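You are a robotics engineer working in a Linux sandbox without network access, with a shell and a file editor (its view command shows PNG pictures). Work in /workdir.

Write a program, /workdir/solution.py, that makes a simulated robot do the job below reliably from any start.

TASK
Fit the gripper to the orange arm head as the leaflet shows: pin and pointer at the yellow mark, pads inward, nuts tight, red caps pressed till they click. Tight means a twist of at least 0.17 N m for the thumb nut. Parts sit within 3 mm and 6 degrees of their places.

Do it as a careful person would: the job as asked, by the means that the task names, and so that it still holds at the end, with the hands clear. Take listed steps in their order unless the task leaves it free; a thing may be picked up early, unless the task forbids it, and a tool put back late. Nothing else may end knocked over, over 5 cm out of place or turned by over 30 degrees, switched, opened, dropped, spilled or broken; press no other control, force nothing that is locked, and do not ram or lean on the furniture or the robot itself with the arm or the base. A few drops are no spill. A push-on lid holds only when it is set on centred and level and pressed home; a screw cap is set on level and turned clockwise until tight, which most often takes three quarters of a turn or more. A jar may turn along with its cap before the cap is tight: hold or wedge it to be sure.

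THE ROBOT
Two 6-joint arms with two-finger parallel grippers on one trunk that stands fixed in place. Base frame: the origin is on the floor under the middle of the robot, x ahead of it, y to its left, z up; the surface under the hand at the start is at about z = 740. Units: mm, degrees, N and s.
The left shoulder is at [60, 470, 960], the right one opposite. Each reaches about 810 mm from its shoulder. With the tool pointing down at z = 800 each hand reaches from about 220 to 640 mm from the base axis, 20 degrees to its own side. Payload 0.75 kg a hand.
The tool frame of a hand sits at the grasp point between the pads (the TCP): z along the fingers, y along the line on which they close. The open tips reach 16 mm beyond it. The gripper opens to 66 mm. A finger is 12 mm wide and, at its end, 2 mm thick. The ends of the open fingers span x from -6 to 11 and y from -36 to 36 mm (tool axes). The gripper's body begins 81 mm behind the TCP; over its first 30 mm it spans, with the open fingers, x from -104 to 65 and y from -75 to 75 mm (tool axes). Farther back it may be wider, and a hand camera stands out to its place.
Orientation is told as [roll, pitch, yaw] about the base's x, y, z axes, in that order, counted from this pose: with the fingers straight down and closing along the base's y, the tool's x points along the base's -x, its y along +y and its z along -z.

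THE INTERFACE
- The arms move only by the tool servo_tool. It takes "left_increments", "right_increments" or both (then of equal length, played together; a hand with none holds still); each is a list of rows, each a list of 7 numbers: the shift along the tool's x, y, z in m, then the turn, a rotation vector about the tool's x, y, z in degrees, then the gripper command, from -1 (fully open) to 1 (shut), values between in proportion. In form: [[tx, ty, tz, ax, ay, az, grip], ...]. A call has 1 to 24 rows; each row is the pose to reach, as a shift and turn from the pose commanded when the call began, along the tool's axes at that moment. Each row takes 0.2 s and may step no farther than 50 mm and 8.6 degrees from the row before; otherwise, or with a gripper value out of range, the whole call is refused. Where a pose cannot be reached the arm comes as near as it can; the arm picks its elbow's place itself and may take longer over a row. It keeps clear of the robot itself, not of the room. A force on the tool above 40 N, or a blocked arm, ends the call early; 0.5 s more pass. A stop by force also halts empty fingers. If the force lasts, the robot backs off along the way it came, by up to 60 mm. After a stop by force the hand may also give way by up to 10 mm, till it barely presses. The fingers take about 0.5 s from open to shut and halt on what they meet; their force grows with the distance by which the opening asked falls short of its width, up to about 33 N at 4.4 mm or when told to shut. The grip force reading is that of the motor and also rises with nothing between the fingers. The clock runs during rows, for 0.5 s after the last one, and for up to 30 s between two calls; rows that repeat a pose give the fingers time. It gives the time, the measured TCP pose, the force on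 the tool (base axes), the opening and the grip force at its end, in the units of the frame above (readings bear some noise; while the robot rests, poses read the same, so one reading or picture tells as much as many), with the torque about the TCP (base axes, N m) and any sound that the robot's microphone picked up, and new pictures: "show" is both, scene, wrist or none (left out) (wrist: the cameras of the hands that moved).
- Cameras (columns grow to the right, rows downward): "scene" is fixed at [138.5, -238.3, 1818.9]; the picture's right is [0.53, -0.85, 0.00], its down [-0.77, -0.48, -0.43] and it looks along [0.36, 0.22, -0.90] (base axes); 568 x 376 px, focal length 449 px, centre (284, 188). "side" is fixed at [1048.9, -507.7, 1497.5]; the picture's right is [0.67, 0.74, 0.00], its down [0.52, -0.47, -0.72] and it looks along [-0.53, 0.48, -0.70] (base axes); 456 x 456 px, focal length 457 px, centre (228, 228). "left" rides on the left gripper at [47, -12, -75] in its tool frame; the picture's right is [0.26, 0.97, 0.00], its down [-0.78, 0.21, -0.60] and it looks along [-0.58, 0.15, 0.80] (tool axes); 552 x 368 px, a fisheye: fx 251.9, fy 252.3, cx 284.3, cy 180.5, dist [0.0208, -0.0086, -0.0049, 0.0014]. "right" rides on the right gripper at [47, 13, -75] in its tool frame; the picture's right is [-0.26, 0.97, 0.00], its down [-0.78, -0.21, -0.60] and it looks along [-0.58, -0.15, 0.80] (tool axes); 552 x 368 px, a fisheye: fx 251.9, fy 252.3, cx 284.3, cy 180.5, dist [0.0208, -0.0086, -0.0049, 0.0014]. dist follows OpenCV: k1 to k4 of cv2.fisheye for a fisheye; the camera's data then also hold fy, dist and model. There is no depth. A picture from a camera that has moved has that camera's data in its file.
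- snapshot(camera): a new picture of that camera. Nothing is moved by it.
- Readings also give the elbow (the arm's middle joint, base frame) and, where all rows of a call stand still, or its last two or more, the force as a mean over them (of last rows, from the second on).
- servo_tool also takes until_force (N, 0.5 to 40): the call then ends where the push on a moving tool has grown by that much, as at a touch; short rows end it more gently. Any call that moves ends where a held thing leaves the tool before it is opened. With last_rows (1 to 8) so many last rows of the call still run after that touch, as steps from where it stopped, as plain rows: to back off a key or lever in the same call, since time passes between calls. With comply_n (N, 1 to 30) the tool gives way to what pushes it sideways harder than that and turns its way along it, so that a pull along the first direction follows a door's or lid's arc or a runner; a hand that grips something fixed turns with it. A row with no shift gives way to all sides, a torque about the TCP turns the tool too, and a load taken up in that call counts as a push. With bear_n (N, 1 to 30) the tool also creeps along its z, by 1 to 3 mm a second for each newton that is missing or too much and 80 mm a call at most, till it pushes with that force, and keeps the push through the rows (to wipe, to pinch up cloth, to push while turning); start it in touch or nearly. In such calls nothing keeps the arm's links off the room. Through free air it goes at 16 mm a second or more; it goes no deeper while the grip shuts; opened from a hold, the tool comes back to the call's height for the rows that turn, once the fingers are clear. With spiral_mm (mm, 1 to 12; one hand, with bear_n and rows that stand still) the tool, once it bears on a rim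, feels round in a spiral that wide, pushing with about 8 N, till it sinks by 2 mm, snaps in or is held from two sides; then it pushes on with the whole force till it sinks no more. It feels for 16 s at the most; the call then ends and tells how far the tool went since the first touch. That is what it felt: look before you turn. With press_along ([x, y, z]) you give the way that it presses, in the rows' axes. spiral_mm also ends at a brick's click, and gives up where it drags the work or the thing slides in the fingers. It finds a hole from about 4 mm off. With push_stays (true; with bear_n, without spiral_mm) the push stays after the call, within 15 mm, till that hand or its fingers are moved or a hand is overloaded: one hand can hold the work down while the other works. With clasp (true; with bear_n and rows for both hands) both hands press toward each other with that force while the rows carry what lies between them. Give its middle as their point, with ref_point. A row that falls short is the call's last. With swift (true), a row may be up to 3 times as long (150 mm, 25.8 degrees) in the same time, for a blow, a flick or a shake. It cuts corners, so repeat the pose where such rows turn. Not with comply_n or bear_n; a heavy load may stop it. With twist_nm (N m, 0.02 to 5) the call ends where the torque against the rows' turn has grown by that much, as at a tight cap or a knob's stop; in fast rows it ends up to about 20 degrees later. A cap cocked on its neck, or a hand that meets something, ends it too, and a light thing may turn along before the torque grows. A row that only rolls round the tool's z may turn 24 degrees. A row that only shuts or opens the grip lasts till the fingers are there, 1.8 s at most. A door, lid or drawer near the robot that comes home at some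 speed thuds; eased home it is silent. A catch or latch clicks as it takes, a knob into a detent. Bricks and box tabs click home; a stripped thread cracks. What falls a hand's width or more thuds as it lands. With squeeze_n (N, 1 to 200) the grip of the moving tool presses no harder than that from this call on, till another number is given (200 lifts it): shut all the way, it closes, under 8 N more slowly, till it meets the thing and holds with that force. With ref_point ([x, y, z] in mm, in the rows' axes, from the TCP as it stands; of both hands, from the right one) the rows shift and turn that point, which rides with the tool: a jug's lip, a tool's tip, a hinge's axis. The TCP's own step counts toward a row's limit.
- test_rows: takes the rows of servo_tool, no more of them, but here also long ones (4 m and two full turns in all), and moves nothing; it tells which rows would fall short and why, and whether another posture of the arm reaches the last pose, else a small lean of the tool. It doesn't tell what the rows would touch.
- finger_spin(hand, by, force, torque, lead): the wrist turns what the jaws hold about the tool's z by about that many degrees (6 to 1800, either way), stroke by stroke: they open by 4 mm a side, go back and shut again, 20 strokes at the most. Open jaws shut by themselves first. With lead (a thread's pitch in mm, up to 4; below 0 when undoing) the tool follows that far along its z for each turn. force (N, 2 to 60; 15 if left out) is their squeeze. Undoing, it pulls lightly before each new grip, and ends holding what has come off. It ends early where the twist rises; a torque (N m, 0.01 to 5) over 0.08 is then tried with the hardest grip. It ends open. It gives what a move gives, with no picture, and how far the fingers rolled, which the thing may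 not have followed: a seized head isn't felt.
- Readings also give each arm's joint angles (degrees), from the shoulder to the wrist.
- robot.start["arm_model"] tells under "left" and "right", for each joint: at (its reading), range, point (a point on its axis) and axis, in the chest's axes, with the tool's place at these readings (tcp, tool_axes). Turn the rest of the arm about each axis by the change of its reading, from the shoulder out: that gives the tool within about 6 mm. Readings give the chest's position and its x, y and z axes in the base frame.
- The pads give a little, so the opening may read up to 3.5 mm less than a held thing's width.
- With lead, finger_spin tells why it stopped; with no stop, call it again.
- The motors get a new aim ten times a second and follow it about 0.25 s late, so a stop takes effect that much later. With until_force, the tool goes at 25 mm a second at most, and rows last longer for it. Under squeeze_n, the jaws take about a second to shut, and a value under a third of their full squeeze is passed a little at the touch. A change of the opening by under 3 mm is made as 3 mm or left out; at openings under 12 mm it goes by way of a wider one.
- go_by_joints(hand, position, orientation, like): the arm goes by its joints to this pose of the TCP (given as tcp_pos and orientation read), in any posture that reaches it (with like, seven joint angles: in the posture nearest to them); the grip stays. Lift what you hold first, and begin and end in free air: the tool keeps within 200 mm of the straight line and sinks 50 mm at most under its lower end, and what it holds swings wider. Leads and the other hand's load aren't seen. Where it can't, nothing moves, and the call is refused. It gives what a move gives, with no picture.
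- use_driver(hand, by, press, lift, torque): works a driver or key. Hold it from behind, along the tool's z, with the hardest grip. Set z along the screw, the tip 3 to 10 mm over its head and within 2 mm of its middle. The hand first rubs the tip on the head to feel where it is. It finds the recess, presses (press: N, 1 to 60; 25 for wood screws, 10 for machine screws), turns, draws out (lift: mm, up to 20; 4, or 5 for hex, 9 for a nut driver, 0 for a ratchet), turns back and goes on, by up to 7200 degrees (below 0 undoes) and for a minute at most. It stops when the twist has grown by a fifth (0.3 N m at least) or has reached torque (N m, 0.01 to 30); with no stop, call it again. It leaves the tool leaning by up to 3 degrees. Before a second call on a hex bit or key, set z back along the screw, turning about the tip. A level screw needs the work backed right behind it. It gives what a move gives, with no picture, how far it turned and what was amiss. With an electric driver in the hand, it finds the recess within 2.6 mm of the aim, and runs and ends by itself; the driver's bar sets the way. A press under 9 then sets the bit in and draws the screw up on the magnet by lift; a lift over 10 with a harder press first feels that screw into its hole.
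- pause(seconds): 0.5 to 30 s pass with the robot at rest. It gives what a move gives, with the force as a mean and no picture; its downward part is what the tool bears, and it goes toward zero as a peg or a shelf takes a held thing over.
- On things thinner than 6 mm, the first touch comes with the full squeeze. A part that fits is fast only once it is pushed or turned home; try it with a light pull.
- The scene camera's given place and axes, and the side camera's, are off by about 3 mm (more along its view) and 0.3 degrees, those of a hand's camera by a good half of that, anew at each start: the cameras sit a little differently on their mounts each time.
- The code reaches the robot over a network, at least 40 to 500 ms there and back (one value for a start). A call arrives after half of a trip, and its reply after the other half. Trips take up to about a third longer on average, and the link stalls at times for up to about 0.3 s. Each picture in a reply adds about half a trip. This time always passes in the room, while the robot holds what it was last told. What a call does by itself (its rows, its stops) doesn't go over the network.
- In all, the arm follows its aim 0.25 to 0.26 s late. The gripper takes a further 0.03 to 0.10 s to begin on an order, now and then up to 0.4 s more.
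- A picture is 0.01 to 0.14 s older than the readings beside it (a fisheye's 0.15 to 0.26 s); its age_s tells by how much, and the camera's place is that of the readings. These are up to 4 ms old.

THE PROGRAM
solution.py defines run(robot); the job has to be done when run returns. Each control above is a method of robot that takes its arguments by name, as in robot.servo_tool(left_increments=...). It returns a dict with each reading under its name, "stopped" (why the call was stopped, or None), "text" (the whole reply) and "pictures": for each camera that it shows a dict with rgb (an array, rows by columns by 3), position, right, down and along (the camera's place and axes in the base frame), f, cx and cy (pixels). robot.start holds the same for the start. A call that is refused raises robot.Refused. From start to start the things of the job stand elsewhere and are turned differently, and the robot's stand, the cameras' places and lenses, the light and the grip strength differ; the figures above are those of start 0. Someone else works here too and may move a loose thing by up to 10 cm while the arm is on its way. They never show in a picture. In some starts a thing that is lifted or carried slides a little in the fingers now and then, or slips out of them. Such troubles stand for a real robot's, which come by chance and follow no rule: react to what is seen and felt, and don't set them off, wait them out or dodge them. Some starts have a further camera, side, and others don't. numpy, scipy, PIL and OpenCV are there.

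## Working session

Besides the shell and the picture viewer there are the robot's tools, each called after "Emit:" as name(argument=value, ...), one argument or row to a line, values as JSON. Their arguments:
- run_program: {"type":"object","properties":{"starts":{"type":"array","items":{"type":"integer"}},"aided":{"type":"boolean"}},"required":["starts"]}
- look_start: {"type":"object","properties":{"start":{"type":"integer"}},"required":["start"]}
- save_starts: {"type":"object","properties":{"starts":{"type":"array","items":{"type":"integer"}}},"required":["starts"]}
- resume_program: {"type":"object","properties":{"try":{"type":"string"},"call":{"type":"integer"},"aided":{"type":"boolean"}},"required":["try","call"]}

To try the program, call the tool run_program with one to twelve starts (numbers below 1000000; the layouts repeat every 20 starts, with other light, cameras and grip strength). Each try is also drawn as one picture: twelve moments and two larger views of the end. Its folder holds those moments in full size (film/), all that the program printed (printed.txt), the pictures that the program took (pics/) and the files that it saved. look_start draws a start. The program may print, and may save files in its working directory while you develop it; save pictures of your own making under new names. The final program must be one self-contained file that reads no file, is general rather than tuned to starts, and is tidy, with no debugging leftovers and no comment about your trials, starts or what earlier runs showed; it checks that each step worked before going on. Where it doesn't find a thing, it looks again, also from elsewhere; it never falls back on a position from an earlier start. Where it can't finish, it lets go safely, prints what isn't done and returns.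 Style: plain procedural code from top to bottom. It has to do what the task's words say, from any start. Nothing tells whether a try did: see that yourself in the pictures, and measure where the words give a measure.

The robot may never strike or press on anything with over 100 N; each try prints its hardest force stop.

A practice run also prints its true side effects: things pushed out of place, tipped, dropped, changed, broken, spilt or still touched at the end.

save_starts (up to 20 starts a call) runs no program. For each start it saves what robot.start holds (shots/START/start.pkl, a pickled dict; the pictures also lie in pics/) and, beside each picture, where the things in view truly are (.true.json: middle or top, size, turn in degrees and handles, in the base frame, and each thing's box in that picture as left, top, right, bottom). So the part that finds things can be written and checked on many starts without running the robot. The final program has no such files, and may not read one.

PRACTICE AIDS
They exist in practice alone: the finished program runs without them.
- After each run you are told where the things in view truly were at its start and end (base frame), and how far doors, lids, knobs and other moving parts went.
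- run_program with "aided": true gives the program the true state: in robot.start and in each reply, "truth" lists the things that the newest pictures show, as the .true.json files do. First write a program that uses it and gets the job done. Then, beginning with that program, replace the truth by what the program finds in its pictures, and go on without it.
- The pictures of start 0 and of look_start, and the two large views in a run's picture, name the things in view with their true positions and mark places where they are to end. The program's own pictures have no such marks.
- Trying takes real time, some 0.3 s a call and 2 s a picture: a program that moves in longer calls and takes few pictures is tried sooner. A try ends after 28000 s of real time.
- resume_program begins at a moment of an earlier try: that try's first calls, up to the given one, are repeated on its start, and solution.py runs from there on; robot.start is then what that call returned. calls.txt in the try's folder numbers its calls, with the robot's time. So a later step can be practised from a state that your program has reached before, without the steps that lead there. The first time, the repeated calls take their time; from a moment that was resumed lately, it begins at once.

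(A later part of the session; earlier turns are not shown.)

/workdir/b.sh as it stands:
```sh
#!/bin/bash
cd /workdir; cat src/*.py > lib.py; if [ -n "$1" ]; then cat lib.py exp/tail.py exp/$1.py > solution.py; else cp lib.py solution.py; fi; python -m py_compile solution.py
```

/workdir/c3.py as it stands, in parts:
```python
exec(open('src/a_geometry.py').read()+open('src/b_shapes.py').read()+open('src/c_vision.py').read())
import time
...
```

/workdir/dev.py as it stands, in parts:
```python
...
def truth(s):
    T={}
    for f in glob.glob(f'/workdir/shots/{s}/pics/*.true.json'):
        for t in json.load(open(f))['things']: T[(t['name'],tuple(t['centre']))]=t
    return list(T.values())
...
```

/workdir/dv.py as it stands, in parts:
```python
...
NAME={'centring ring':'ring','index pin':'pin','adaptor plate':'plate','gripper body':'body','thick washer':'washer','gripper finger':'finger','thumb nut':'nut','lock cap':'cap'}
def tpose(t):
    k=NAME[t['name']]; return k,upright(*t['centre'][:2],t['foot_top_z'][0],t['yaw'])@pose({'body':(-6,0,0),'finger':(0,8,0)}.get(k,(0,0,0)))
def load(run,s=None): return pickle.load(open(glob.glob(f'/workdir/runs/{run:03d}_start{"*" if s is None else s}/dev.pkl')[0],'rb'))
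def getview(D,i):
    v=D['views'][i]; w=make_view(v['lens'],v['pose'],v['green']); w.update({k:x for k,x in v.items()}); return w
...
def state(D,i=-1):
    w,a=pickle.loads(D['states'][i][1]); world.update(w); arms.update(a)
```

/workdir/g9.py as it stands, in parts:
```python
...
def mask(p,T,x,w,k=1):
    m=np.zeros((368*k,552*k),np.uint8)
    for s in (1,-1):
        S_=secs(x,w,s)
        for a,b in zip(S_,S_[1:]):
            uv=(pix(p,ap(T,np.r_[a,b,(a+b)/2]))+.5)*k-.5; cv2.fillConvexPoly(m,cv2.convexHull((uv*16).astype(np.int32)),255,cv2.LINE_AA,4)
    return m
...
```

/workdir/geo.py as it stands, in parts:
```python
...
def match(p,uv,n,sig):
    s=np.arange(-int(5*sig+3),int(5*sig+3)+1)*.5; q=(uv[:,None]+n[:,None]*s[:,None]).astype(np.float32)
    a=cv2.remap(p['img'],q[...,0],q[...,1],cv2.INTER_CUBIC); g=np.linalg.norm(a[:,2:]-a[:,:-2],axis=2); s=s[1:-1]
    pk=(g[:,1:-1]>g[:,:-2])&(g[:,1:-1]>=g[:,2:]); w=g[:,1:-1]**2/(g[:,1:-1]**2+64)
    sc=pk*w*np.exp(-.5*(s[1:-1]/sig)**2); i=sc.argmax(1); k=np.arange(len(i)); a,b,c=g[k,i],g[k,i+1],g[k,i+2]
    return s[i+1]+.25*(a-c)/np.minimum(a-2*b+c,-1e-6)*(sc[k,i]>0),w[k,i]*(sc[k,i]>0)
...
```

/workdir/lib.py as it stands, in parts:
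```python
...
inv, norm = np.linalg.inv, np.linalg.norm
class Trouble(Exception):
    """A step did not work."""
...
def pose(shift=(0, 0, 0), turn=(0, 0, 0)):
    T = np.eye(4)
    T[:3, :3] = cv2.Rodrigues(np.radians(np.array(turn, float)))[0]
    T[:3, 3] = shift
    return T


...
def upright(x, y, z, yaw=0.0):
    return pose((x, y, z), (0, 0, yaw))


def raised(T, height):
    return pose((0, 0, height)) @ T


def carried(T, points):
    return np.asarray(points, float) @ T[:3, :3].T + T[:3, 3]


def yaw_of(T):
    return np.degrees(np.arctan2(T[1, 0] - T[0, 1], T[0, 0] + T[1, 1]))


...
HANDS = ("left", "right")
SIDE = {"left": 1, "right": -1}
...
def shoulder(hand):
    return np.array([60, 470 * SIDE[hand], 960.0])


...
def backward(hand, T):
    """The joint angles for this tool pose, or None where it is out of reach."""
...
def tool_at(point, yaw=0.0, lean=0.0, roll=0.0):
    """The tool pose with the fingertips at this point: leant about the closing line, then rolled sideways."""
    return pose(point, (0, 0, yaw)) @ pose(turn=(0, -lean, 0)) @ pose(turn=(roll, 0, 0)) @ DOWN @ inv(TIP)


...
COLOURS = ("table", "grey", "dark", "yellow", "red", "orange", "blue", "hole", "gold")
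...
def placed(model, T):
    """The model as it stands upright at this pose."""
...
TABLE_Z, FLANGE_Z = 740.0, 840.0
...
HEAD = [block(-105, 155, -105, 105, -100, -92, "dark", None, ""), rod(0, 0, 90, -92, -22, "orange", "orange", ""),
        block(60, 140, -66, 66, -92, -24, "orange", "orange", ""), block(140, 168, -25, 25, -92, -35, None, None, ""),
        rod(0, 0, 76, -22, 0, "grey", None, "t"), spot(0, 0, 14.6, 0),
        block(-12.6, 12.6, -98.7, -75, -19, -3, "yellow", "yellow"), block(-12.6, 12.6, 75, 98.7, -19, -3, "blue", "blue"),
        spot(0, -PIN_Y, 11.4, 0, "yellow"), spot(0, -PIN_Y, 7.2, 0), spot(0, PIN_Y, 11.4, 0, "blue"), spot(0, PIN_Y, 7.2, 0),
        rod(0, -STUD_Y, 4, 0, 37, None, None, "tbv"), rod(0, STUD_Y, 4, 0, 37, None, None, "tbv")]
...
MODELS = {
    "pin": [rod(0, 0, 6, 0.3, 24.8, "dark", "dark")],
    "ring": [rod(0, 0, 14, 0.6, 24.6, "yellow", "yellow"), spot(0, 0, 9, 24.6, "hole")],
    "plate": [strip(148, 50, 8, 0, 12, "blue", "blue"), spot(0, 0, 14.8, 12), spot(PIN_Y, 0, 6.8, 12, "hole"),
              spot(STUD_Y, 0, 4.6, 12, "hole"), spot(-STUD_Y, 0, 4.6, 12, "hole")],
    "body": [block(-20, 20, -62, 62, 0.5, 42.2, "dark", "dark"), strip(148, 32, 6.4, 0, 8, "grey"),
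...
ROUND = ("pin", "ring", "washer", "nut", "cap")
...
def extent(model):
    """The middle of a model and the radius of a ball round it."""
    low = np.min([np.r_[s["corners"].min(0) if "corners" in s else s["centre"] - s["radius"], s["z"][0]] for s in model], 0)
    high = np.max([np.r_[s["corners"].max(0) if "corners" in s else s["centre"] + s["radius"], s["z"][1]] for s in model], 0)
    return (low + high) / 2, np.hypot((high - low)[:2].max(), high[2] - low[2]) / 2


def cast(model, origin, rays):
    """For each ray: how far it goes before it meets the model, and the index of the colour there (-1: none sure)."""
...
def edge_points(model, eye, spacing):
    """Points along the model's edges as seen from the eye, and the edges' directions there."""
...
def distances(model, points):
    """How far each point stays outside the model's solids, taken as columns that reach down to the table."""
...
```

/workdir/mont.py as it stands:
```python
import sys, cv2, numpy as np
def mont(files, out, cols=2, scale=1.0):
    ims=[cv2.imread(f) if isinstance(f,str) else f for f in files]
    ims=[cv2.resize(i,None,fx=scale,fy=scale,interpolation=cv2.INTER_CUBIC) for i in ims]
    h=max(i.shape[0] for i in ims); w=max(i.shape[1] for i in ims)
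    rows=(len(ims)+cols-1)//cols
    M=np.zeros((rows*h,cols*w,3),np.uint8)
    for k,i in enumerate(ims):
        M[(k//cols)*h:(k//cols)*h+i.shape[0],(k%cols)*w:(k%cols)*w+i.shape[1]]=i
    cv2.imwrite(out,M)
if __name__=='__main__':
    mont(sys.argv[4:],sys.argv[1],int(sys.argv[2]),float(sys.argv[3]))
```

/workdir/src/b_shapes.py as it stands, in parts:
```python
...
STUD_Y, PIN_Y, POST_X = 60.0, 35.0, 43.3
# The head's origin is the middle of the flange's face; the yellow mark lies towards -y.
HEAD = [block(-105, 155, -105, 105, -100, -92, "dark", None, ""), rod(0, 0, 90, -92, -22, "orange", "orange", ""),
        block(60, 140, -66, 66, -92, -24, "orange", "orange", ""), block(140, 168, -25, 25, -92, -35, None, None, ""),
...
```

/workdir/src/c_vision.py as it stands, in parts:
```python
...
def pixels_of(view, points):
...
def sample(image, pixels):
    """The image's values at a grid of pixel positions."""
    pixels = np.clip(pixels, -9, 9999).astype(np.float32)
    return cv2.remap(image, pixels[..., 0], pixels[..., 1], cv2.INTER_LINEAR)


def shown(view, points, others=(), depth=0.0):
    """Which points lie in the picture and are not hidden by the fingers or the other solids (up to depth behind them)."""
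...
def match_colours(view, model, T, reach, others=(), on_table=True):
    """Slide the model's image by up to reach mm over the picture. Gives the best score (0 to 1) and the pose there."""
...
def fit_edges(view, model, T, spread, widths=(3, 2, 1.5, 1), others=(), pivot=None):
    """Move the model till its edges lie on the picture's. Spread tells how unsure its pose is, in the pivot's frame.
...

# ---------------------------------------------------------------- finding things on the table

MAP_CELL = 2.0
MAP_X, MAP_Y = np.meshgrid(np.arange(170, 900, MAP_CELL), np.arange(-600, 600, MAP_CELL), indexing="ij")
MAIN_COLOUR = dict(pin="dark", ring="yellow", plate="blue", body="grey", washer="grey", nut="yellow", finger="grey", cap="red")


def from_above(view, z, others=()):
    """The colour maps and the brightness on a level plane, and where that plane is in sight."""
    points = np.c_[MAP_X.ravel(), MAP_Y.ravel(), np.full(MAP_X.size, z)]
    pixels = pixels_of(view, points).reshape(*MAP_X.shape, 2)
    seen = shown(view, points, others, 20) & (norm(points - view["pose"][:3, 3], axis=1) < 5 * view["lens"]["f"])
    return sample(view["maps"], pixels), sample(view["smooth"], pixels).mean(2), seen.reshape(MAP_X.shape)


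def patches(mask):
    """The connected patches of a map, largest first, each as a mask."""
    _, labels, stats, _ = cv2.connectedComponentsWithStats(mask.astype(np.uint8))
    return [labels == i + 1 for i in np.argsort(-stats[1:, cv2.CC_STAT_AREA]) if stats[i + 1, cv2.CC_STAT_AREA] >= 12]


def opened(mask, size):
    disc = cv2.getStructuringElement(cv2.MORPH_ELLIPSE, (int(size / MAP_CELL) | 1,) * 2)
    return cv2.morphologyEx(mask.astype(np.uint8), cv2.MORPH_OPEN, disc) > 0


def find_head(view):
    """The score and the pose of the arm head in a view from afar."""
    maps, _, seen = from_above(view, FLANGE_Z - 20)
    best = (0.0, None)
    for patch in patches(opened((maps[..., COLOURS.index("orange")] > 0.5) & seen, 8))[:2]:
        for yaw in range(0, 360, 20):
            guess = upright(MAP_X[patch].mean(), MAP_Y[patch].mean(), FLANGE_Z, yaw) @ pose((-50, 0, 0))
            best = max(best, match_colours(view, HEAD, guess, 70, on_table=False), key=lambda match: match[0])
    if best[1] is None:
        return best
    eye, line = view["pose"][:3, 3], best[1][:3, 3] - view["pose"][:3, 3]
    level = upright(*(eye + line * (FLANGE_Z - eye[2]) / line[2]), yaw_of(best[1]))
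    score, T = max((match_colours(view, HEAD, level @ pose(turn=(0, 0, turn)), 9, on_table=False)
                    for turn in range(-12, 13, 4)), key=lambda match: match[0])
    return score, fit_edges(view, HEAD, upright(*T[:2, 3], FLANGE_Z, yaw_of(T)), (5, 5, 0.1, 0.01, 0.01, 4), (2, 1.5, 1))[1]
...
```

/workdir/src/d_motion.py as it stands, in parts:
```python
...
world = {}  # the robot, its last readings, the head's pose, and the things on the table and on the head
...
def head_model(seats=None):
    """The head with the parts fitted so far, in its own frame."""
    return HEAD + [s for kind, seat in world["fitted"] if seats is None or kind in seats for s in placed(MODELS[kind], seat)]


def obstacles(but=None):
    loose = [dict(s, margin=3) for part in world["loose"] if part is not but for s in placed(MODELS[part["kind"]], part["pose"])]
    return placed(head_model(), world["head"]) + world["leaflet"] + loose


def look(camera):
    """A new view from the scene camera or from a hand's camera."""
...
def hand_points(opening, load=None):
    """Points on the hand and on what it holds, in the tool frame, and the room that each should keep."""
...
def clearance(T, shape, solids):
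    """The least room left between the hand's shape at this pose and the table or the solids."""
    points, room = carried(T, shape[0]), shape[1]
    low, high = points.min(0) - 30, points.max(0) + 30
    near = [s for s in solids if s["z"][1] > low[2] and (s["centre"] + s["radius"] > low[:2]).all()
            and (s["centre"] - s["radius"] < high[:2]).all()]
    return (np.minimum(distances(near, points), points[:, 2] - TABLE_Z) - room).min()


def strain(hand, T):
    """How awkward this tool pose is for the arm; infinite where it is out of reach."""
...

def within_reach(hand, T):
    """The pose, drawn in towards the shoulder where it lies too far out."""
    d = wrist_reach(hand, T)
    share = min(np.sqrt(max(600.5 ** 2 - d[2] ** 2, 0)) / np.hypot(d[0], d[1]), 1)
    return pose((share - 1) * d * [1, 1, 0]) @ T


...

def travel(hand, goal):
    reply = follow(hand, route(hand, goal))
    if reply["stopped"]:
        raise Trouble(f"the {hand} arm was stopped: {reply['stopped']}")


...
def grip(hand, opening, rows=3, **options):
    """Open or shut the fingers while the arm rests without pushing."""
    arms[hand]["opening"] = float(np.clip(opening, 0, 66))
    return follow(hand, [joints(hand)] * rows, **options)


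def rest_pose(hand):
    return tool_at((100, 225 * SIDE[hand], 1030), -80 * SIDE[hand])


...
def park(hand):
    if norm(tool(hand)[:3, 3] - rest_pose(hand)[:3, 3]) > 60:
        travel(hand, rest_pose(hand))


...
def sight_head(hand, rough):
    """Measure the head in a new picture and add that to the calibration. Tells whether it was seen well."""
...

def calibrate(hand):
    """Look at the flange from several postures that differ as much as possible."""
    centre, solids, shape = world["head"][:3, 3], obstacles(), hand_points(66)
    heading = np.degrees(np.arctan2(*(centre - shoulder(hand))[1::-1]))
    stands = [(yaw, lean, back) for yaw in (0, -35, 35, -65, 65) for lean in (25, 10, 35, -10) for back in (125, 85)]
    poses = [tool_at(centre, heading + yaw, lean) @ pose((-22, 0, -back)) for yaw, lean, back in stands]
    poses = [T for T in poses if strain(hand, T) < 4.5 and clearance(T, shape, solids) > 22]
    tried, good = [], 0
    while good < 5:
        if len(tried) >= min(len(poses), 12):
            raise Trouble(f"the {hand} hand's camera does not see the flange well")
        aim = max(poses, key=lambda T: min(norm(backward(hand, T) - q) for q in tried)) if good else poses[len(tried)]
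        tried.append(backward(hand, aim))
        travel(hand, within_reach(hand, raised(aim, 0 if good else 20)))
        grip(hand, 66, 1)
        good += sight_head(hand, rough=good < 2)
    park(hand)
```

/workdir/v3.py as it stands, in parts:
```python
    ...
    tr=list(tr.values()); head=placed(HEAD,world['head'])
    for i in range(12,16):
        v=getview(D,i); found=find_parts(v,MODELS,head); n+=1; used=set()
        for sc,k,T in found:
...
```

View /workdir/view/a.png

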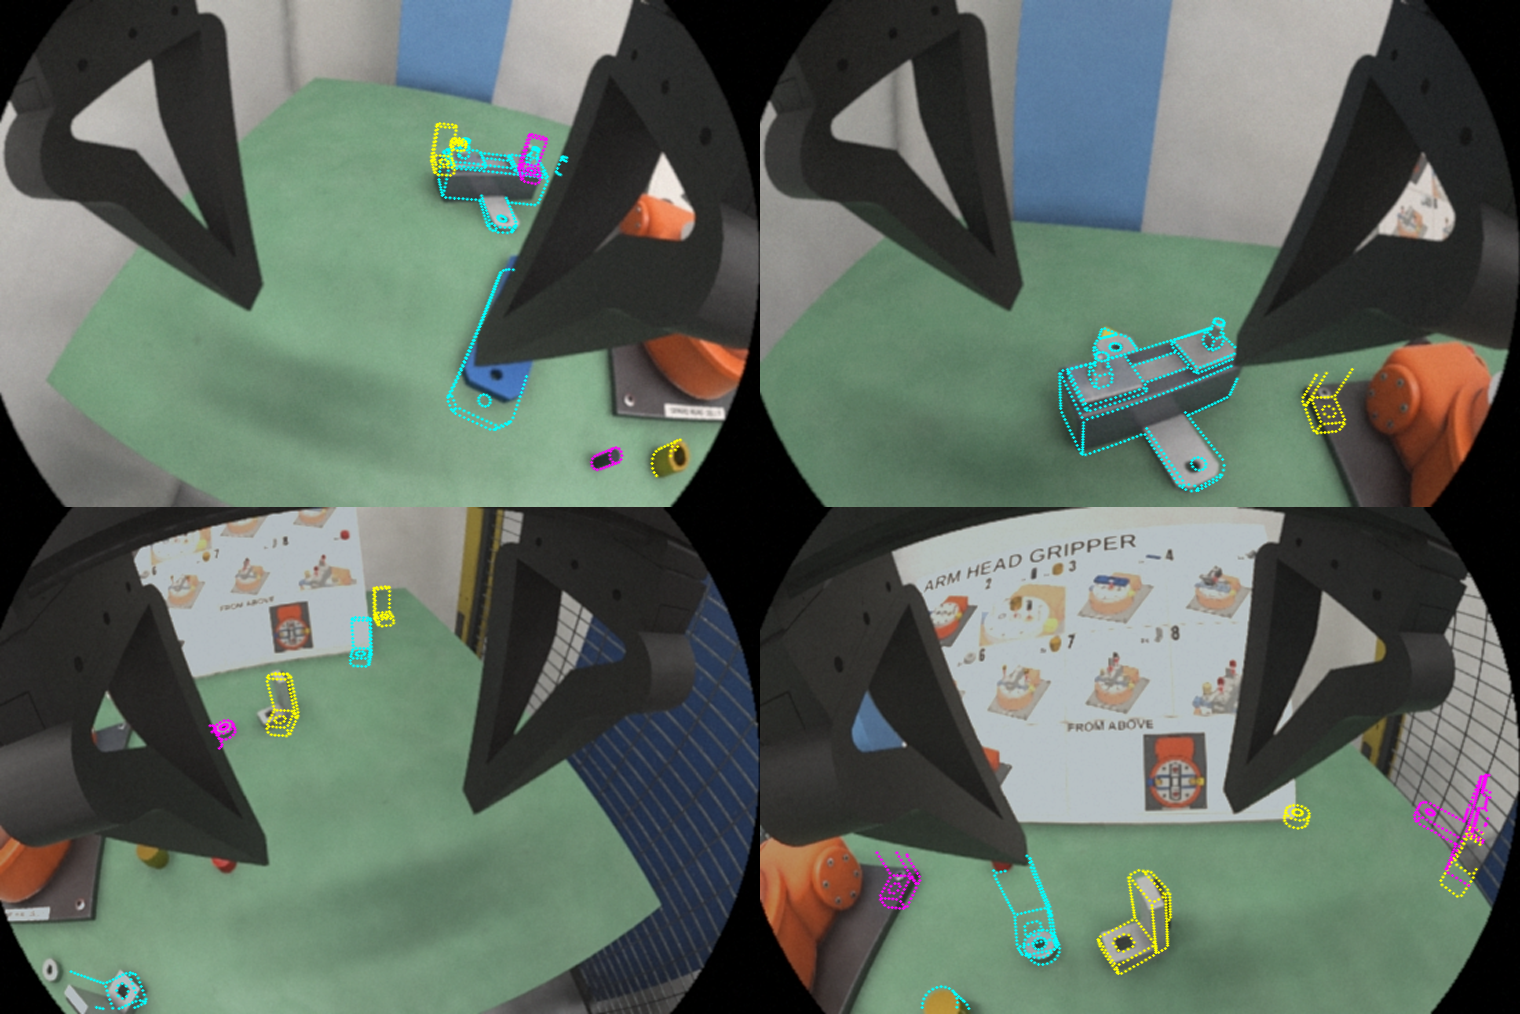

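```bash
cd /workdir; python - <<'EOF'
s=open('src/c_vision.py').read()
s=s[:s.index("# ---------------------------------------------------------------- finding things on the table")]
s+='''# ---------------------------------------------------------------- finding things on the table

MAP_CELL = 2.0
MAP_X, MAP_Y = np.meshgrid(np.arange(170, 900, MAP_CELL), np.arange(-640, 640, MAP_CELL), indexing="ij")
MAIN_COLOUR = dict(pin="dark", ring="yellow", plate="blue", body="grey", washer="grey", nut="yellow", finger="grey", cap="red")


def map_points(mask, z):
    return np.c_[MAP_X[mask], MAP_Y[mask], np.full(mask.sum(), z)]


def from_above(view, z, others=()):
    """The colour maps on a level plane, and where that plane is in sight."""
    points = map_points(np.ones(MAP_X.shape, bool), z)
    seen = shown(view, points, others) & (distances(others, points - [0, 0, 20]) > 6)
    return sample(view["maps"], pixels_of(view, points).reshape(*MAP_X.shape, 2)), seen.reshape(MAP_X.shape)


def patches(mask):
    """The connected patches of a map, largest first, each as a mask."""
    _, labels, stats, _ = cv2.connectedComponentsWithStats(mask.astype(np.uint8))
    return [labels == i + 1 for i in np.argsort(-stats[1:, cv2.CC_STAT_AREA]) if stats[i + 1, cv2.CC_STAT_AREA] >= 12]


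def disc(size):
    return cv2.getStructuringElement(cv2.MORPH_ELLIPSE, (int(size / MAP_CELL) | 1,) * 2)


def opened(mask, size):
    return cv2.morphologyEx(mask.astype(np.uint8), cv2.MORPH_OPEN, disc(size)) > 0


def grown(mask, size):
    return cv2.dilate(mask.astype(np.uint8), disc(2 * size)) > 0


def find_head(view):
    """The score and the pose of the arm head in a view from afar."""
    maps, seen = from_above(view, FLANGE_Z - 20)
    best = (0.0, None)
    for patch in patches(opened((maps[..., COLOURS.index("orange")] > 0.5) & seen, 8))[:2]:
        for yaw in range(0, 360, 20):
            guess = upright(MAP_X[patch].mean(), MAP_Y[patch].mean(), FLANGE_Z, yaw) @ pose((-50, 0, 0))
            best = max(best, match_colours(view, HEAD, guess, 70, on_table=False), key=lambda match: match[0])
    if best[1] is None:
        return best
    eye, line = view["pose"][:3, 3], best[1][:3, 3] - view["pose"][:3, 3]
    level = upright(*(eye + line * (FLANGE_Z - eye[2]) / line[2]), yaw_of(best[1]))
    score, T = max((match_colours(view, HEAD, level @ pose(turn=(0, 0, turn)), 9, on_table=False)
                    for turn in range(-12, 13, 4)), key=lambda match: match[0])
    return score, fit_edges(view, HEAD, upright(*T[:2, 3], FLANGE_Z, yaw_of(T)), (5, 5, 0.1, 0.01, 0.01, 4), (2, 1.5, 1))[1]


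def find_walls(views, head):
    """Where the free table ends, at the leaflet's stand, the wall or the fence: wide patches that no view shows green.

    Gives steps that rise from there away from the robot, each as its top and a map of the distance to it.
    """
    bare, seen = np.zeros((2, *MAP_X.shape), bool)
    for view in views:
        maps, in_sight = from_above(view, TABLE_Z, head)
        bare, seen = bare | opened(in_sight & (maps[..., 0] > 0.6), 14), seen | in_sight
    behind = np.maximum.accumulate(opened(seen & ~bare & (MAP_X > 300), 84), 0)
    near_side = cv2.dilate(behind.astype(np.uint8), np.ones((1, 41)))
    steps = []
    for depth, top in ((0, 80), (30, 160), (70, 280)):
        step = behind & np.pad(near_side, ((int(depth / MAP_CELL), 0), (0, 0)))[:len(behind)].astype(bool)
        steps.append((TABLE_Z + top, MAP_CELL * cv2.distanceTransform((~step).astype(np.uint8), cv2.DIST_L2, 5)))
    return steps


def on_map(grid, points):
    cells = ((points[:, :2] - [MAP_X[0, 0], MAP_Y[0, 0]]) / MAP_CELL + 0.5).astype(int)
    return grid[tuple(np.clip(cells, 0, np.array(grid.shape) - 1).T)]


def share_shown(view, kind, T, others):
    return shown(view, carried(T, edge_points(MODELS[kind], np.array([1.0, 0, 0]), 6)[0]) + [0, 0, 2], others).mean()


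def match_part(view, kind, T, reach, turns, others):
    """The best colour match of a part that stands on the table near this pose, among these turns."""
    turns = (0,) if kind in ROUND else turns
    return max((match_colours(view, MODELS[kind], T @ pose(turn=(0, 0, turn)), reach, others) for turn in turns),
               key=lambda match: match[0])


def measure_part(view, kind, T, others):
    """Fit a part that stands on the table at about this pose, either way round. Gives a score and its pose."""
    model, best = MODELS[kind], (0.0, T)
    turn = 0.01 if kind in ROUND else 8
    for flip in {"plate": (0, 180), "body": (0, 180), "finger": (0, 45, -45, 90, -90, 180)}.get(kind, (0,)):
        middle = pose(extent(model)[0] * [kind != "body", 1, 0])
        start = T @ middle @ pose(turn=(0, 0, flip)) @ inv(middle)
        start = match_part(view, kind, start, 10, (-14, -7, 0, 7, 14), others)[1]
        found, fit, _ = fit_edges(view, model, start, (4, 4, 0.5, 0.01, 0.01, turn), (4, 3, 2, 1.5, 1), others)
        score = np.sqrt(found * match_colours(view, model, fit, 1, others)[0])
        best = max(best, (score, fit), key=lambda match: match[0])
    return best


def explain_patch(view, patch, maps, kinds, others):
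    """The part that explains most of a patch on the map, as (score, kind, pose, the cells that it covers), or None."""
    cells, eye, options = map_points(patch, TABLE_Z + 6), view["pose"][:3, 3], []
    (x, y), radius = cv2.minEnclosingCircle(np.float32(cells[:, :2]))
    for kind in kinds:
        size = extent(MODELS[kind])[1]
        if maps[patch, COLOURS.index(MAIN_COLOUR[kind])].sum() * MAP_CELL ** 2 < 0.08 * size ** 2 or radius < 0.3 * size:
            continue
        reach = min(max(radius - size, 0), 80) + 0.6 * size + 4
        score, T = match_part(view, kind, upright(x, y, TABLE_Z), reach, range(0, 360, 20), others)
        if score > 0.5:
            score, T = measure_part(view, kind, T, others)
            covered = patch.copy()
            covered[patch] = np.isfinite(cast(placed(MODELS[kind], T), eye, cells - eye)[0])
            if score > 0.62 and covered.sum() * MAP_CELL ** 2 > 0.3 * size ** 2:
                options.append((score, kind, T, covered))
    return max(options, key=lambda option: option[0] * option[3].sum() ** 0.12, default=None)


def find_parts(view, kinds, others, walls):
    """The parts of these kinds that stand on the table in a hand camera's view, each with how sure that is."""
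    maps, seen = from_above(view, TABLE_Z + 6, others)
    eye, parts = view["pose"][:3, 3], []
    near = (MAP_X - eye[0]) ** 2 + (MAP_Y - eye[1]) ** 2 + (TABLE_Z - eye[2]) ** 2 < 560 ** 2
    waiting = patches(opened((maps[..., 0] < 0.5) & seen & near & (walls[0][1] > 6), 5))
    while waiting:
        patch = waiting.pop()
        best = explain_patch(view, patch, maps, kinds, others)
        if best:
            score, kind, T, covered = best
            sure = score * (0.5 + 0.5 * share_shown(view, kind, T, others)) * (1 - norm(T[:3, 3] - eye) / 2500)
            parts.append(dict(kind=kind, pose=T, sure=sure))
            waiting += patches(opened(patch & ~grown(covered, 7), 7))
    return parts
'''
open('src/c_vision.py','w').write(s)

s=open('src/d_motion.py').read()
s=s.replace('''placed(head_model(), world["head"]) + world["leaflet"] + loose''','''placed(head_model(), world["head"]) + loose''')
s=s.replace('''    return (np.minimum(distances(near, points), points[:, 2] - TABLE_Z) - room).min()
''','''    walls = [np.maximum(on_map(grid, points), points[:, 2] - top) - 4 for top, grid in world["walls"]]
    return (np.minimum.reduce([distances(near, points), points[:, 2] - TABLE_Z, *walls]) - room).min()
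''')
s=s.replace("the table or the solids.","the table, the walls or the solids.")
open('src/d_motion.py','w').write(s)
EOF
./b.sh; python - <<'EOF'
s=open('v3.py').read()
s=s.replace("    for i in range(12,16):","    walls=find_walls([getview(D,i) for i in (0,12,13,14,15)],head); O.append(np.uint8(np.clip(np.dstack([w[1] for w in walls])*20,0,255))[::-1,::-1])\n    for i in range(12,16):").replace("found=find_parts(v,MODELS,head)","found=[(p['sure'],p['kind'],p['pose']) for p in find_parts(v,MODELS,head,walls)]").replace("n=0\n","n=0; O=[]\n")+"\nmont(O,'view/a.png',4,.5)\n"
open('v3.py','w').write(s)
EOF
python v3.py
```

```text
pin 7 score [0.53 0.61 0.73] err [4.09 7.12] yaw 0.0
ring 6 score [0.54 0.67 0.82] err [3.81 7.93] yaw 0.0
body 12 score [0.61 0.64 0.67] err [5.23 9.01] yaw 2.0
nut 11 score [0.5  0.69 0.79] err [3.62 9.17] yaw 0.0
washer 12 score [0.46 0.73 0.77] err [4.46 8.4 ] yaw 0.0
finger 16 score [0.45 0.55 0.69] err [ 3.97 14.37] yaw 17.0
plate 4 score [0.58 0.61 0.68] err [5.65 7.64] yaw 1.0
cap 10 score [0.54 0.58 0.6 ] err [ 5.04 10.91] yaw 0.0
FP
(21, 13, 'washer', np.float64(0.55), array([653., 119.]), 'body', 147, 0, 324)
(21, 15, 'washer', np.float64(0.53), array([646., -86.]), 'cap', 92, 0, 346)
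(24, 13, 'washer', np.float64(0.46), array([658., 120.]), 'body', 121, 0, 327)
(24, 14, 'washer', np.float64(0.46), array([ 486., -247.]), 'finger', 5, 0, 334)
(26, 12, 'plate', np.float64(0.63), array([456., 275.]), 'plate', 2, 179, 312)
(26, 13, 'washer', np.float64(0.53), array([650., 122.]), 'body', 132, 0, 328)
(26, 15, 'washer', np.float64(0.36), array([ 749., -466.]), 'washer', 259, 0, 368)
(26, 15, 'pin', np.float64(0.44), array([654., -83.]), 'cap', 74, 0, 347)
(27, 14, 'pin', np.float64(0.45), array([ 570., -539.]), 'nut', 134, 0, 439)
(27, 14, 'pin', np.float64(0.47), array([ 555., -528.]), 'nut', 115, 0, 424)
(27, 14, 'pin', np.float64(0.46), array([ 573., -541.]), 'nut', 137, 0, 441)
(27, 14, 'pin', np.float64(0.44), array([ 624., -576.]), 'nut', 199, 0, 494)
(27, 14, 'pin', np.float64(0.43), array([ 642., -589.]), 'nut', 221, 0, 513)
(27, 15, 'washer', np.float64(0.45), array([ 656., -121.]), 'washer', 102, 0, 325)
(28, 13, 'pin', np.float64(0.48), array([646., 134.]), 'body', 83, 0, 313)
(28, 15, 'washer', np.float64(0.55), array([649., -77.]), 'cap', 154, 0, 348)
(29, 12, 'plate', np.float64(0.57), array([417., 226.]), 'plate', 5, 179, 297)
(29, 12, 'pin', np.float64(0.44), array([754., 160.]), 'body', 175, 0, 556)
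(29, 13, 'pin', np.float64(0.43), array([833., 104.]), 'body', 272, 0, 459)
MISS
(22, 12, 'body', np.float64(1.0), 517, 0.92)
(22, 13, 'body', np.float64(0.89), 324, 0.91)
(26, 14, 'washer', np.float64(1.0), 480, 0.62)
5.6375459517751425
```

```bash
cd /workdir; cat > v5.py <<'EOF'
from dv import *
O=[]
for s,i in [(21,13),(21,15),(28,13),(28,15)]:
    D=load(8,s); state(D); v=getview(D,i); H=world['head']
    X,Y=np.meshgrid(np.arange(220,-160,-1.),np.arange(160,-160,-1.),indexing='ij'); P=carried(H,np.c_[X.ravel(),Y.ravel(),np.full(X.size,-92)])
    im=sample(v['lens']['rgb'],pixels_of(v,P).reshape(*X.shape,2))[...,::-1].copy()
    cv2.rectangle(im,(160-105,220-155),(160+105,220+105),(255,0,255)); O.append(im)
cv2.imwrite('view/b.png',np.vstack([cv2.resize(cv2.imread('view/a.png'),(1280,365)),np.hstack(O)]))
EOF
python v5.py
```

```text
(no output)
```

View /workdir/view/b.png

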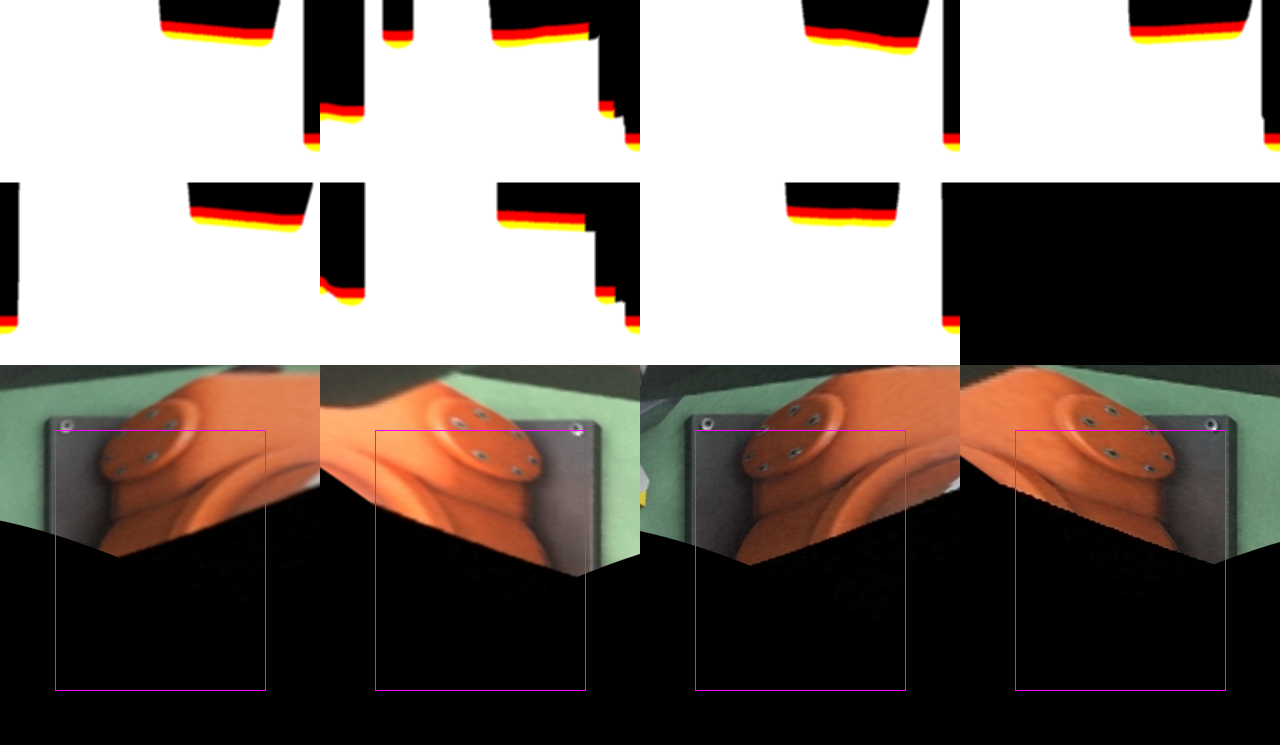

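```bash
cd /workdir; sed -i 's/block(-105, 155, -105, 105, -100, -92/block(-107, 170, -108, 108, -100, -92/' src/b_shapes.py; sed -i 's/(MAP_X > 300), 84)/(MAP_X > 300), 136)/' src/c_vision.py
python - <<'EOF'
s=open('src/d_motion.py').read()
old=s[s.index("def calibrate(hand):"):]
new='''def calibrate(hand):
    """Look at the flange from several postures that differ as much as possible."""
    centre, solids, shape = world["head"][:3, 3], obstacles(), hand_points(66)
    heading = np.degrees(np.arctan2(*(centre - shoulder(hand))[1::-1]))
    stands = [(yaw, lean, back) for yaw in (0, -35, 35, -65, 65) for lean in (25, 10, 35, -10) for back in (125, 85)]
    poses = [tool_at(centre, heading + yaw, lean) @ pose((-22, 0, -back)) for yaw, lean, back in stands]
    poses = [within_reach(hand, T, 585) for T in poses if norm(within_reach(hand, T, 585)[:3, 3] - T[:3, 3]) < 50]
    poses = [T for T in poses if strain(hand, T) < 4.5 and clearance(T, shape, solids) > 22]
    tried, good = [], 0
    while good < 5 and len(tried) < min(len(poses), 12):
        aim = max(poses, key=lambda T: min(norm(backward(hand, T) - q) for q in tried)) if good else poses[len(tried)]
        tried.append(backward(hand, aim))
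        travel(hand, within_reach(hand, raised(aim, 0 if good else 20)))
        grip(hand, 66, 1)
        good += sight_head(hand, rough=good < 2)
    if good < 3:
        raise Trouble(f"the {hand} hand's camera does not see the flange well")


'''
s=s.replace(old,new)
s=s.replace('''def within_reach(hand, T):''','''def within_reach(hand, T, stretch=600.5):''').replace("600.5 ** 2 - d[2]","stretch ** 2 - d[2]")
s=s.replace('''def travel(hand, goal):
    reply''','''def travel(hand, goal):
    for other in HANDS:
        if other != hand and norm(goal[:3, 3] - rest_pose(hand)[:3, 3]) > 1:
            park(other)
    reply''')
open('src/d_motion.py','w').write(s)
EOF
cat > src/e_plan.py <<'EOF'
# ---------------------------------------------------------------- keeping track of the loose parts

# The steps of the leaflet: each part and its seat on the head.
STEPS = [("pin", upright(0, -PIN_Y, -12)), ("ring", upright(0, 0, -12)), ("plate", upright(0, 0, 0, -90)),
         ("body", upright(0, 0, 12, -90)), ("washer", upright(0, -STUD_Y, 20)), ("washer", upright(0, STUD_Y, 20)),
         ("nut", upright(0, -STUD_Y, 29)), ("nut", upright(0, STUD_Y, 29)),
         ("finger", upright(POST_X, 0, 59.5, -90)), ("finger", upright(-POST_X, 0, 59.5, 90)),
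         ("cap", upright(POST_X, 0, 71.7)), ("cap", upright(-POST_X, 0, 71.7))]


def kinds_left():
    return [kind for kind, _ in STEPS[len(world["fitted"]):]]


def head_solids():
    return placed(head_model(), world["head"])


def overlap(a, b):
    middle = carried(a["pose"], extent(MODELS[a["kind"]])[0] * [1, 1, 0])
    return distances(placed(MODELS[b["kind"]], b["pose"]), middle[None])[0] < 8


def note_parts(view):
    """Bring the list of loose parts up to date with this view."""
    head, known = head_solids(), []
    for part in world["loose"]:
        kind, T = part["kind"], part["pose"]
        in_sight = norm(T[:3, 3] - view["pose"][:3, 3]) < 420 and share_shown(view, kind, T, obstacles(part)) > 0.7
        if not in_sight or match_colours(view, MODELS[kind], T, 12, head)[0] > 0.45:
            known.append(part)
    known += find_parts(view, sorted(set(kinds_left())), head, world["walls"])
    world["loose"] = kept = []
    for part in sorted(known, key=lambda part: -part["sure"]):
        spare = kinds_left().count(part["kind"]) - [other["kind"] for other in kept].count(part["kind"])
        if spare > 0 and not any(overlap(part, other) or overlap(other, part) for other in kept):
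            kept.append(part)


def overview(hand, variant):
    """Views of the table on this hand's side, from places that differ with the variant."""
    y, yaw = ((250, 0), (130, -25), (370, 15), (60, -50))[variant % 4]
    views = []
    for x, lean in ((260, 0), (390, 0), (500, 5)):
        T = within_reach(hand, tool_at((x - 15 * (variant % 3), y * SIDE[hand], 985), yaw * SIDE[hand], lean), 590)
        if np.isfinite(strain(hand, T)):
            travel(hand, T)
            grip(hand, 66, 1)
            views.append(look(hand))
    return views


def search(kind):
    """Look over the table, from ever new places, till a part of this kind is known."""
    for _ in range(8):
        if any(part["kind"] == kind for part in world["loose"]):
            return
        world["searches"] += 1
        for view in overview(HANDS[world["searches"] % 2], world["searches"] // 2):
            note_parts(view)
    raise Trouble(f"the {kind} was not found")


# ---------------------------------------------------------------- choosing a hand and a grip
# The flange lies at the edge of the arms' reach, so the tool mostly has to lean. A part that no hand can both take and
# fit is first set down in a better place.

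# Where the fingertips go on each part, the tool's turns on it (a round part takes any), and its width there.
HOLDS = {"pin": [((0, 0, 13.5), (0,), 12)], "ring": [((0, 0, 13.5), (0,), 28)], "plate": [((0, 0, 2), (0, 180), 50)],
         "body": [((0, 0, 20), (90, 270), 40)], "washer": [((0, 0, 1.5), (0,), 22)], "nut": [((0, 0, 11), (0,), 24)],
         "finger": [((0, -19.6, 33), (90, 270), 24)], "cap": [((0, 0, 6), (0,), 18)]}
LEANS = (0, 8, 16, 24, 31, 38, 45, -12, -24, -36)

# How far above its seat each part first meets what takes it.
DEPTH = dict(pin=12, ring=12, plate=37, body=25, washer=17, nut=8, finger=21, cap=9.5)
HOVER = 5.0


def grasps(kind):
    """All ways to hold a part, each with the tool's pose in the part's frame."""
    return [dict(tool=tool_at(np.add(point, (0, 0, 5 * abs(np.sin(np.radians(lean))))), yaw, lean), width=width, lean=lean)
            for point, yaws, width in HOLDS[kind] for yaw in yaws for lean in LEANS]


def best_stand(hand, kind, grasp, T, rise, shape, solids):
    """The cost of holding a part at this pose and of lifting it from there, and the tool's best pose for that."""
    options = []
    for turn in range(0, 360, 15) if kind in ROUND else (0,):
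        stand = T @ pose(turn=(0, 0, turn)) @ grasp["tool"]
        cost = strain(hand, stand)
        options.append(((cost + strain(hand, raised(stand, rise))) / 2 if np.isfinite(cost) else cost, stand))
    best = (np.inf, None)
    for cost, stand in sorted(options, key=lambda option: option[0]):
        if cost >= best[0]:
            break
        if clearance(stand, shape, solids) > 0.2:
            cost += (max(6 - clearance(raised(stand, 6), shape, solids), 0) / 2) ** 2
            best = min(best, (cost, stand), key=lambda option: option[0])
    return best


def free_spots(kind, solids):
    """Poses on the table, near its middle, where this part would stand clear of the others."""
    radius = extent(MODELS[kind])[1]
    places = np.array([(x, y, TABLE_Z) for x in range(250, 520, 30) for y in range(-330, 331, 30)], float)
    room = np.minimum(distances(solids, places), on_map(world["walls"][0][1], places)) - radius
    places, spots = places[room > 12], []
    for place in sorted(places, key=lambda p: np.hypot(p[0] - 280, p[1]) - 3 * min(distances(solids, p[None])[0] - radius, 45)):
        if len(spots) < 7 and all(norm(place - other) > 70 for other in spots):
            spots.append(place)
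    return [upright(*place, yaw) for place in spots for yaw in ((0,) if kind in ROUND else range(0, 360, 30))]


def plan(part, seat):
    """The next move of this part: the hand, the grasp, where the tool takes it and leaves it, and a spot if it is only moved."""
    kind, solids, takes, fits = part["kind"], obstacles(part), [], []
    for grasp in grasps(kind):
        wide, narrow = hand_points(min(grasp["width"] + 16, 66)), hand_points(grasp["width"] + 7)
        for hand in HANDS:
            effort = (grasp["lean"] / 45) ** 2
            take, start = best_stand(hand, kind, grasp, part["pose"], 40, wide, solids)
            fit, end = best_stand(hand, kind, grasp, world["head"] @ seat, DEPTH[kind] + HOVER, narrow, solids)
            takes.append(dict(cost=take + effort, hand=hand, grasp=grasp, start=start, end=end, shape=wide, spot=None))
            fits.append(dict(takes[-1], cost=2 * fit + effort))
    best = min((dict(take, cost=take["cost"] + fit["cost"]) for take, fit in zip(takes, fits)), key=lambda move: move["cost"])

    def by_way_of(spot, moves):
        found = dict(cost=np.inf)
        for move in sorted(moves, key=lambda move: move["cost"]):
            if move["cost"] >= min(found["cost"], best["cost"]):
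                break
            cost, stand = best_stand(move["hand"], kind, move["grasp"], spot, 40, move["shape"], solids)
            found = min(found, dict(move, cost=move["cost"] + cost, end=stand, spot=spot), key=lambda move: move["cost"])
        return found

    detour = 8 if part.get("moved") else 4
    for spot in free_spots(kind, solids):
        if best["cost"] > detour + min(move["cost"] for move in takes) + min(move["cost"] for move in fits):
            first = by_way_of(spot, takes)
            if np.isfinite(first["cost"]):
                first["cost"] += by_way_of(spot, fits)["cost"] + detour
                best = min(best, first, key=lambda move: move["cost"])
    return best


EOF
cat > p1.py <<'EOF'
from dv import *
from dev import truth
heads=pickle.load(open('heads.pkl','rb'))
D=load(8,21); state(D); world['walls']=[]
far=np.full(MAP_X.shape,999.,np.float32); world['walls']=[(820,far)]
for s in map(int,sys.argv[1:]):
    h=heads[s]; h=h if np.shape(h)==(4,4) else h[1]
    world['head']=upright(round((h[0,3]-490)/50)*50+490,round((h[1,3]-20)/50)*50+20,840); world['fitted']=[]
    world['loose']=[dict(kind=k,pose=T) for k,T in (tpose(t) for t in truth(s) if t['name'] in NAME)]; out=[]; t0=time.time()
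    for kind,seat in STEPS:
        ps=[p for p in world['loose'] if p['kind']==kind]
        if ps:
            p,m=min(((p,plan(p,seat)) for p in ps),key=lambda o:o[1]['cost']); txt=''
            for rep in range(3):
                if not np.isfinite(m['cost']): txt+='NONE'; break
                txt+='%s%d:%.1f'%(m['hand'][0],m['grasp']['lean'],m['cost'])
                if m['spot'] is None: break
                p['pose']=m['spot']; p['moved']=True; m=plan(p,seat); txt+='>'
            out.append(kind[:2]+' '+txt); world['loose']=[q for q in world['loose'] if q is not p]
        world['fitted'].append((kind,seat))
    print(s,world['head'][:2,3],' | '.join(out),'%.0fs'%(time.time()-t0))
EOF
./b.sh; python -c "
import pickle; h=pickle.load(open('heads.pkl','rb')); print(type(h), h[0])"; python p1.py 0 3 7 11 12 13 18
```

```text
<class 'dict'> [[ 9.99998383e-01 -1.79835677e-03  3.06682109e-06  4.88488789e+02]
 [ 1.79835678e-03  9.99998383e-01 -2.56249314e-06  1.84875126e+01]
 [-3.06220785e-06  2.56800423e-06  1.00000000e+00  8.40002135e+02]
 [ 0.00000000e+00  0.00000000e+00  0.00000000e+00  1.00000000e+00]]
0 [490.  20.] pi l24:1.4 | ri l24:1.0 | pl l-24:1.7 | bo l31:6.6>l31:2.0 | wa r16:0.5 | wa r0:4.2>l16:0.3 | nu r16:0.6 | nu r38:3.2 | fi r0:6.5>l45:3.3 | fi NONE | ca r0:14.1>l45:11.1 | ca r31:1.7 4s
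3 [440.  70.] pi l8:0.5 | ri l24:0.6 | pl l8:0.7 | bo l8:0.9 | wa l16:0.3 | wa l8:0.1 | nu r24:0.8 | nu r0:4.0>l0:0.0 | fi r0:4.5>l16:0.6 | fi r31:5.2>l8:0.5 | ca r0:10.7>l16:6.8 | ca r31:1.9 4s
7 [490. -30.] pi l38:2.2 | ri r24:0.6 | pl l-36:3.4 | bo l45:4.8 | wa r8:0.1 | wa r-12:4.4>l24:0.6 | nu r8:0.2 | nu r31:1.6 | fi r-36:3.0 | fi r24:2.3 | ca r38:10.8 | ca r24:1.0 3s
11 [490. 120.] pi l8:0.1 | ri l16:0.4 | pl l8:0.6 | bo l8:0.3 | wa r38:2.0 | wa r0:4.0>l0:0.0 | nu l31:1.1 | nu r0:4.0>l0:0.0 | fi r0:4.7>l16:0.6 | fi NONE | ca r0:10.7>l16:6.9 | ca r31:5.3>l16:0.4 4s
12 [490.  70.] pi l16:0.7 | ri l16:0.6 | pl l8:2.6 | bo l16:0.6 | wa r24:1.2 | wa r0:4.0>l8:0.1 | nu l24:0.7 | nu r0:4.0>l8:0.1 | fi l31:1.8 | fi r0:4.9>l16:0.7 | ca r0:12.6>l31:9.1 | ca r38:2.4 4s
13 [540. -30.] pi r31:2.0 | ri r31:1.4 | pl l0:6.7>r-36:3.3 | bo l16:6.7>r-36:2.9 | wa r16:0.9 | wa NONE | nu r24:0.9 | nu r38:2.6 | fi r45:6.3 | fi r-12:7.0>r-36:2.6 | ca r45:13.5 | ca r24:1.6 3s
18 [540. -80.] pi r24:0.9 | ri r24:0.8 | pl l0:5.5>r31:1.8 | bo NONE | wa r16:0.3 | wa r0:5.2>l38:1.9 | nu r16:0.3 | nu r31:1.5 | fi r-36:2.4 | fi NONE | ca r38:10.4 | ca r24:1.0 3s
```

```bash
cd /workdir; python - <<'EOF'
s=open('p1.py').read()
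s=s.replace("txt+='NONE'; break","txt+='NONE'+dbg(p,seat); break")
s=s.replace("for s in map(","""def dbg(p,seat):
    k=p['kind']; so=obstacles(p); f=lambda T,r,w,h:min(best_stand(h,k,g,T,r,hand_points(min(66,g['width']+w)),so)[0] for g in grasps(k))
    return '\\n   [%s yaw%.0f take %.1f %.1f fit %.1f %.1f spots %d]\\n'%(p['pose'][:2,3].round(),yaw_of(p['pose']),*[f(p['pose'],40,16,h) for h in HANDS],*[f(world['head']@seat,DEPTH[k]+5,7,h) for h in HANDS],len(free_spots(k,so)))
for s in map(""")
open('p1.py','w').write(s)
EOF
python p1.py $(seq 0 19) | grep -A1 NONE | grep '\['
```

```text
0 [490.  20.] pi l24:1.4 | ri l24:1.0 | pl l-24:1.7 | bo l31:6.6>l31:2.0 | wa r16:0.5 | wa r0:4.2>l16:0.3 | nu r16:0.6 | nu r38:3.2 | fi r0:6.5>l45:3.3 | fi NONE
   [[ 656. -342.] yaw176 take inf inf fit 0.3 0.6 spots 84]
2 [490.  20.] pi l24:1.5 | ri l24:1.1 | pl l24:2.1 | bo NONE
   [[736. 329.] yaw173 take inf inf fit 0.3 0.6 spots 84]
5 [440.  70.] pi l8:0.2 | ri l0:0.4 | pl l8:0.3 | bo NONE
   [[698. 220.] yaw107 take inf inf fit 0.1 2.1 spots 72]
6 [490.  20.] pi l24:1.4 | ri l24:0.8 | pl l31:1.9 | bo l24:6.3>l31:2.0 | wa r16:0.5 | wa r-36:5.7>l16:0.3 | nu r16:0.6 | nu l24:0.6 | fi r0:6.5>l38:3.4 | fi NONE
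   [[ 574. -140.] yaw49 take inf inf fit 0.3 0.6 spots 84]
   [[ 680. -153.] yaw88 take inf inf fit 0.1 0.2 spots 7]
9 [490.  20.] pi l24:1.5 | ri l24:1.1 | pl l-24:1.7 | bo NONE
   [[616. 267.] yaw-29 take inf inf fit 0.3 0.6 spots 84]
10 [490.  20.] pi r31:1.4 | ri l24:0.7 | pl l-24:1.7 | bo NONE
   [[698. 218.] yaw168 take inf inf fit 0.3 0.6 spots 84]
11 [490. 120.] pi l8:0.1 | ri l16:0.4 | pl l8:0.6 | bo l8:0.3 | wa r38:2.0 | wa r0:4.0>l0:0.0 | nu l31:1.1 | nu r0:4.0>l0:0.0 | fi r0:4.7>l16:0.6 | fi NONE
   [[660. -48.] yaw-80 take inf inf fit 0.1 inf spots 84]
13 [540. -30.] pi r31:2.0 | ri r31:1.4 | pl l0:6.7>r-36:3.3 | bo l16:6.7>r-36:2.9 | wa r16:0.9 | wa NONE
   [[ 717. -223.] yaw172 take inf inf fit 0.0 inf spots 7]
15 [490.  20.] pi l31:1.6 | ri l24:0.6 | pl l-24:1.7 | bo NONE
   [[634. 274.] yaw156 take inf inf fit 0.3 0.6 spots 84]
   [[ 483. -114.] yaw-121 take inf inf fit 0.3 0.6 spots 84]
17 [490.  20.] pi l31:1.5 | ri l24:1.1 | pl l31:1.8 | bo NONE
   [[714. 282.] yaw147 take inf inf fit 0.3 0.6 spots 48]
18 [540. -80.] pi r24:0.9 | ri r24:0.8 | pl l0:5.5>r31:1.8 | bo NONE
   [[645. 135.] yaw19 take inf inf fit inf 0.2 spots 84]
   [[ 681. -389.] yaw8 take inf inf fit inf 0.2 spots 84]
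```

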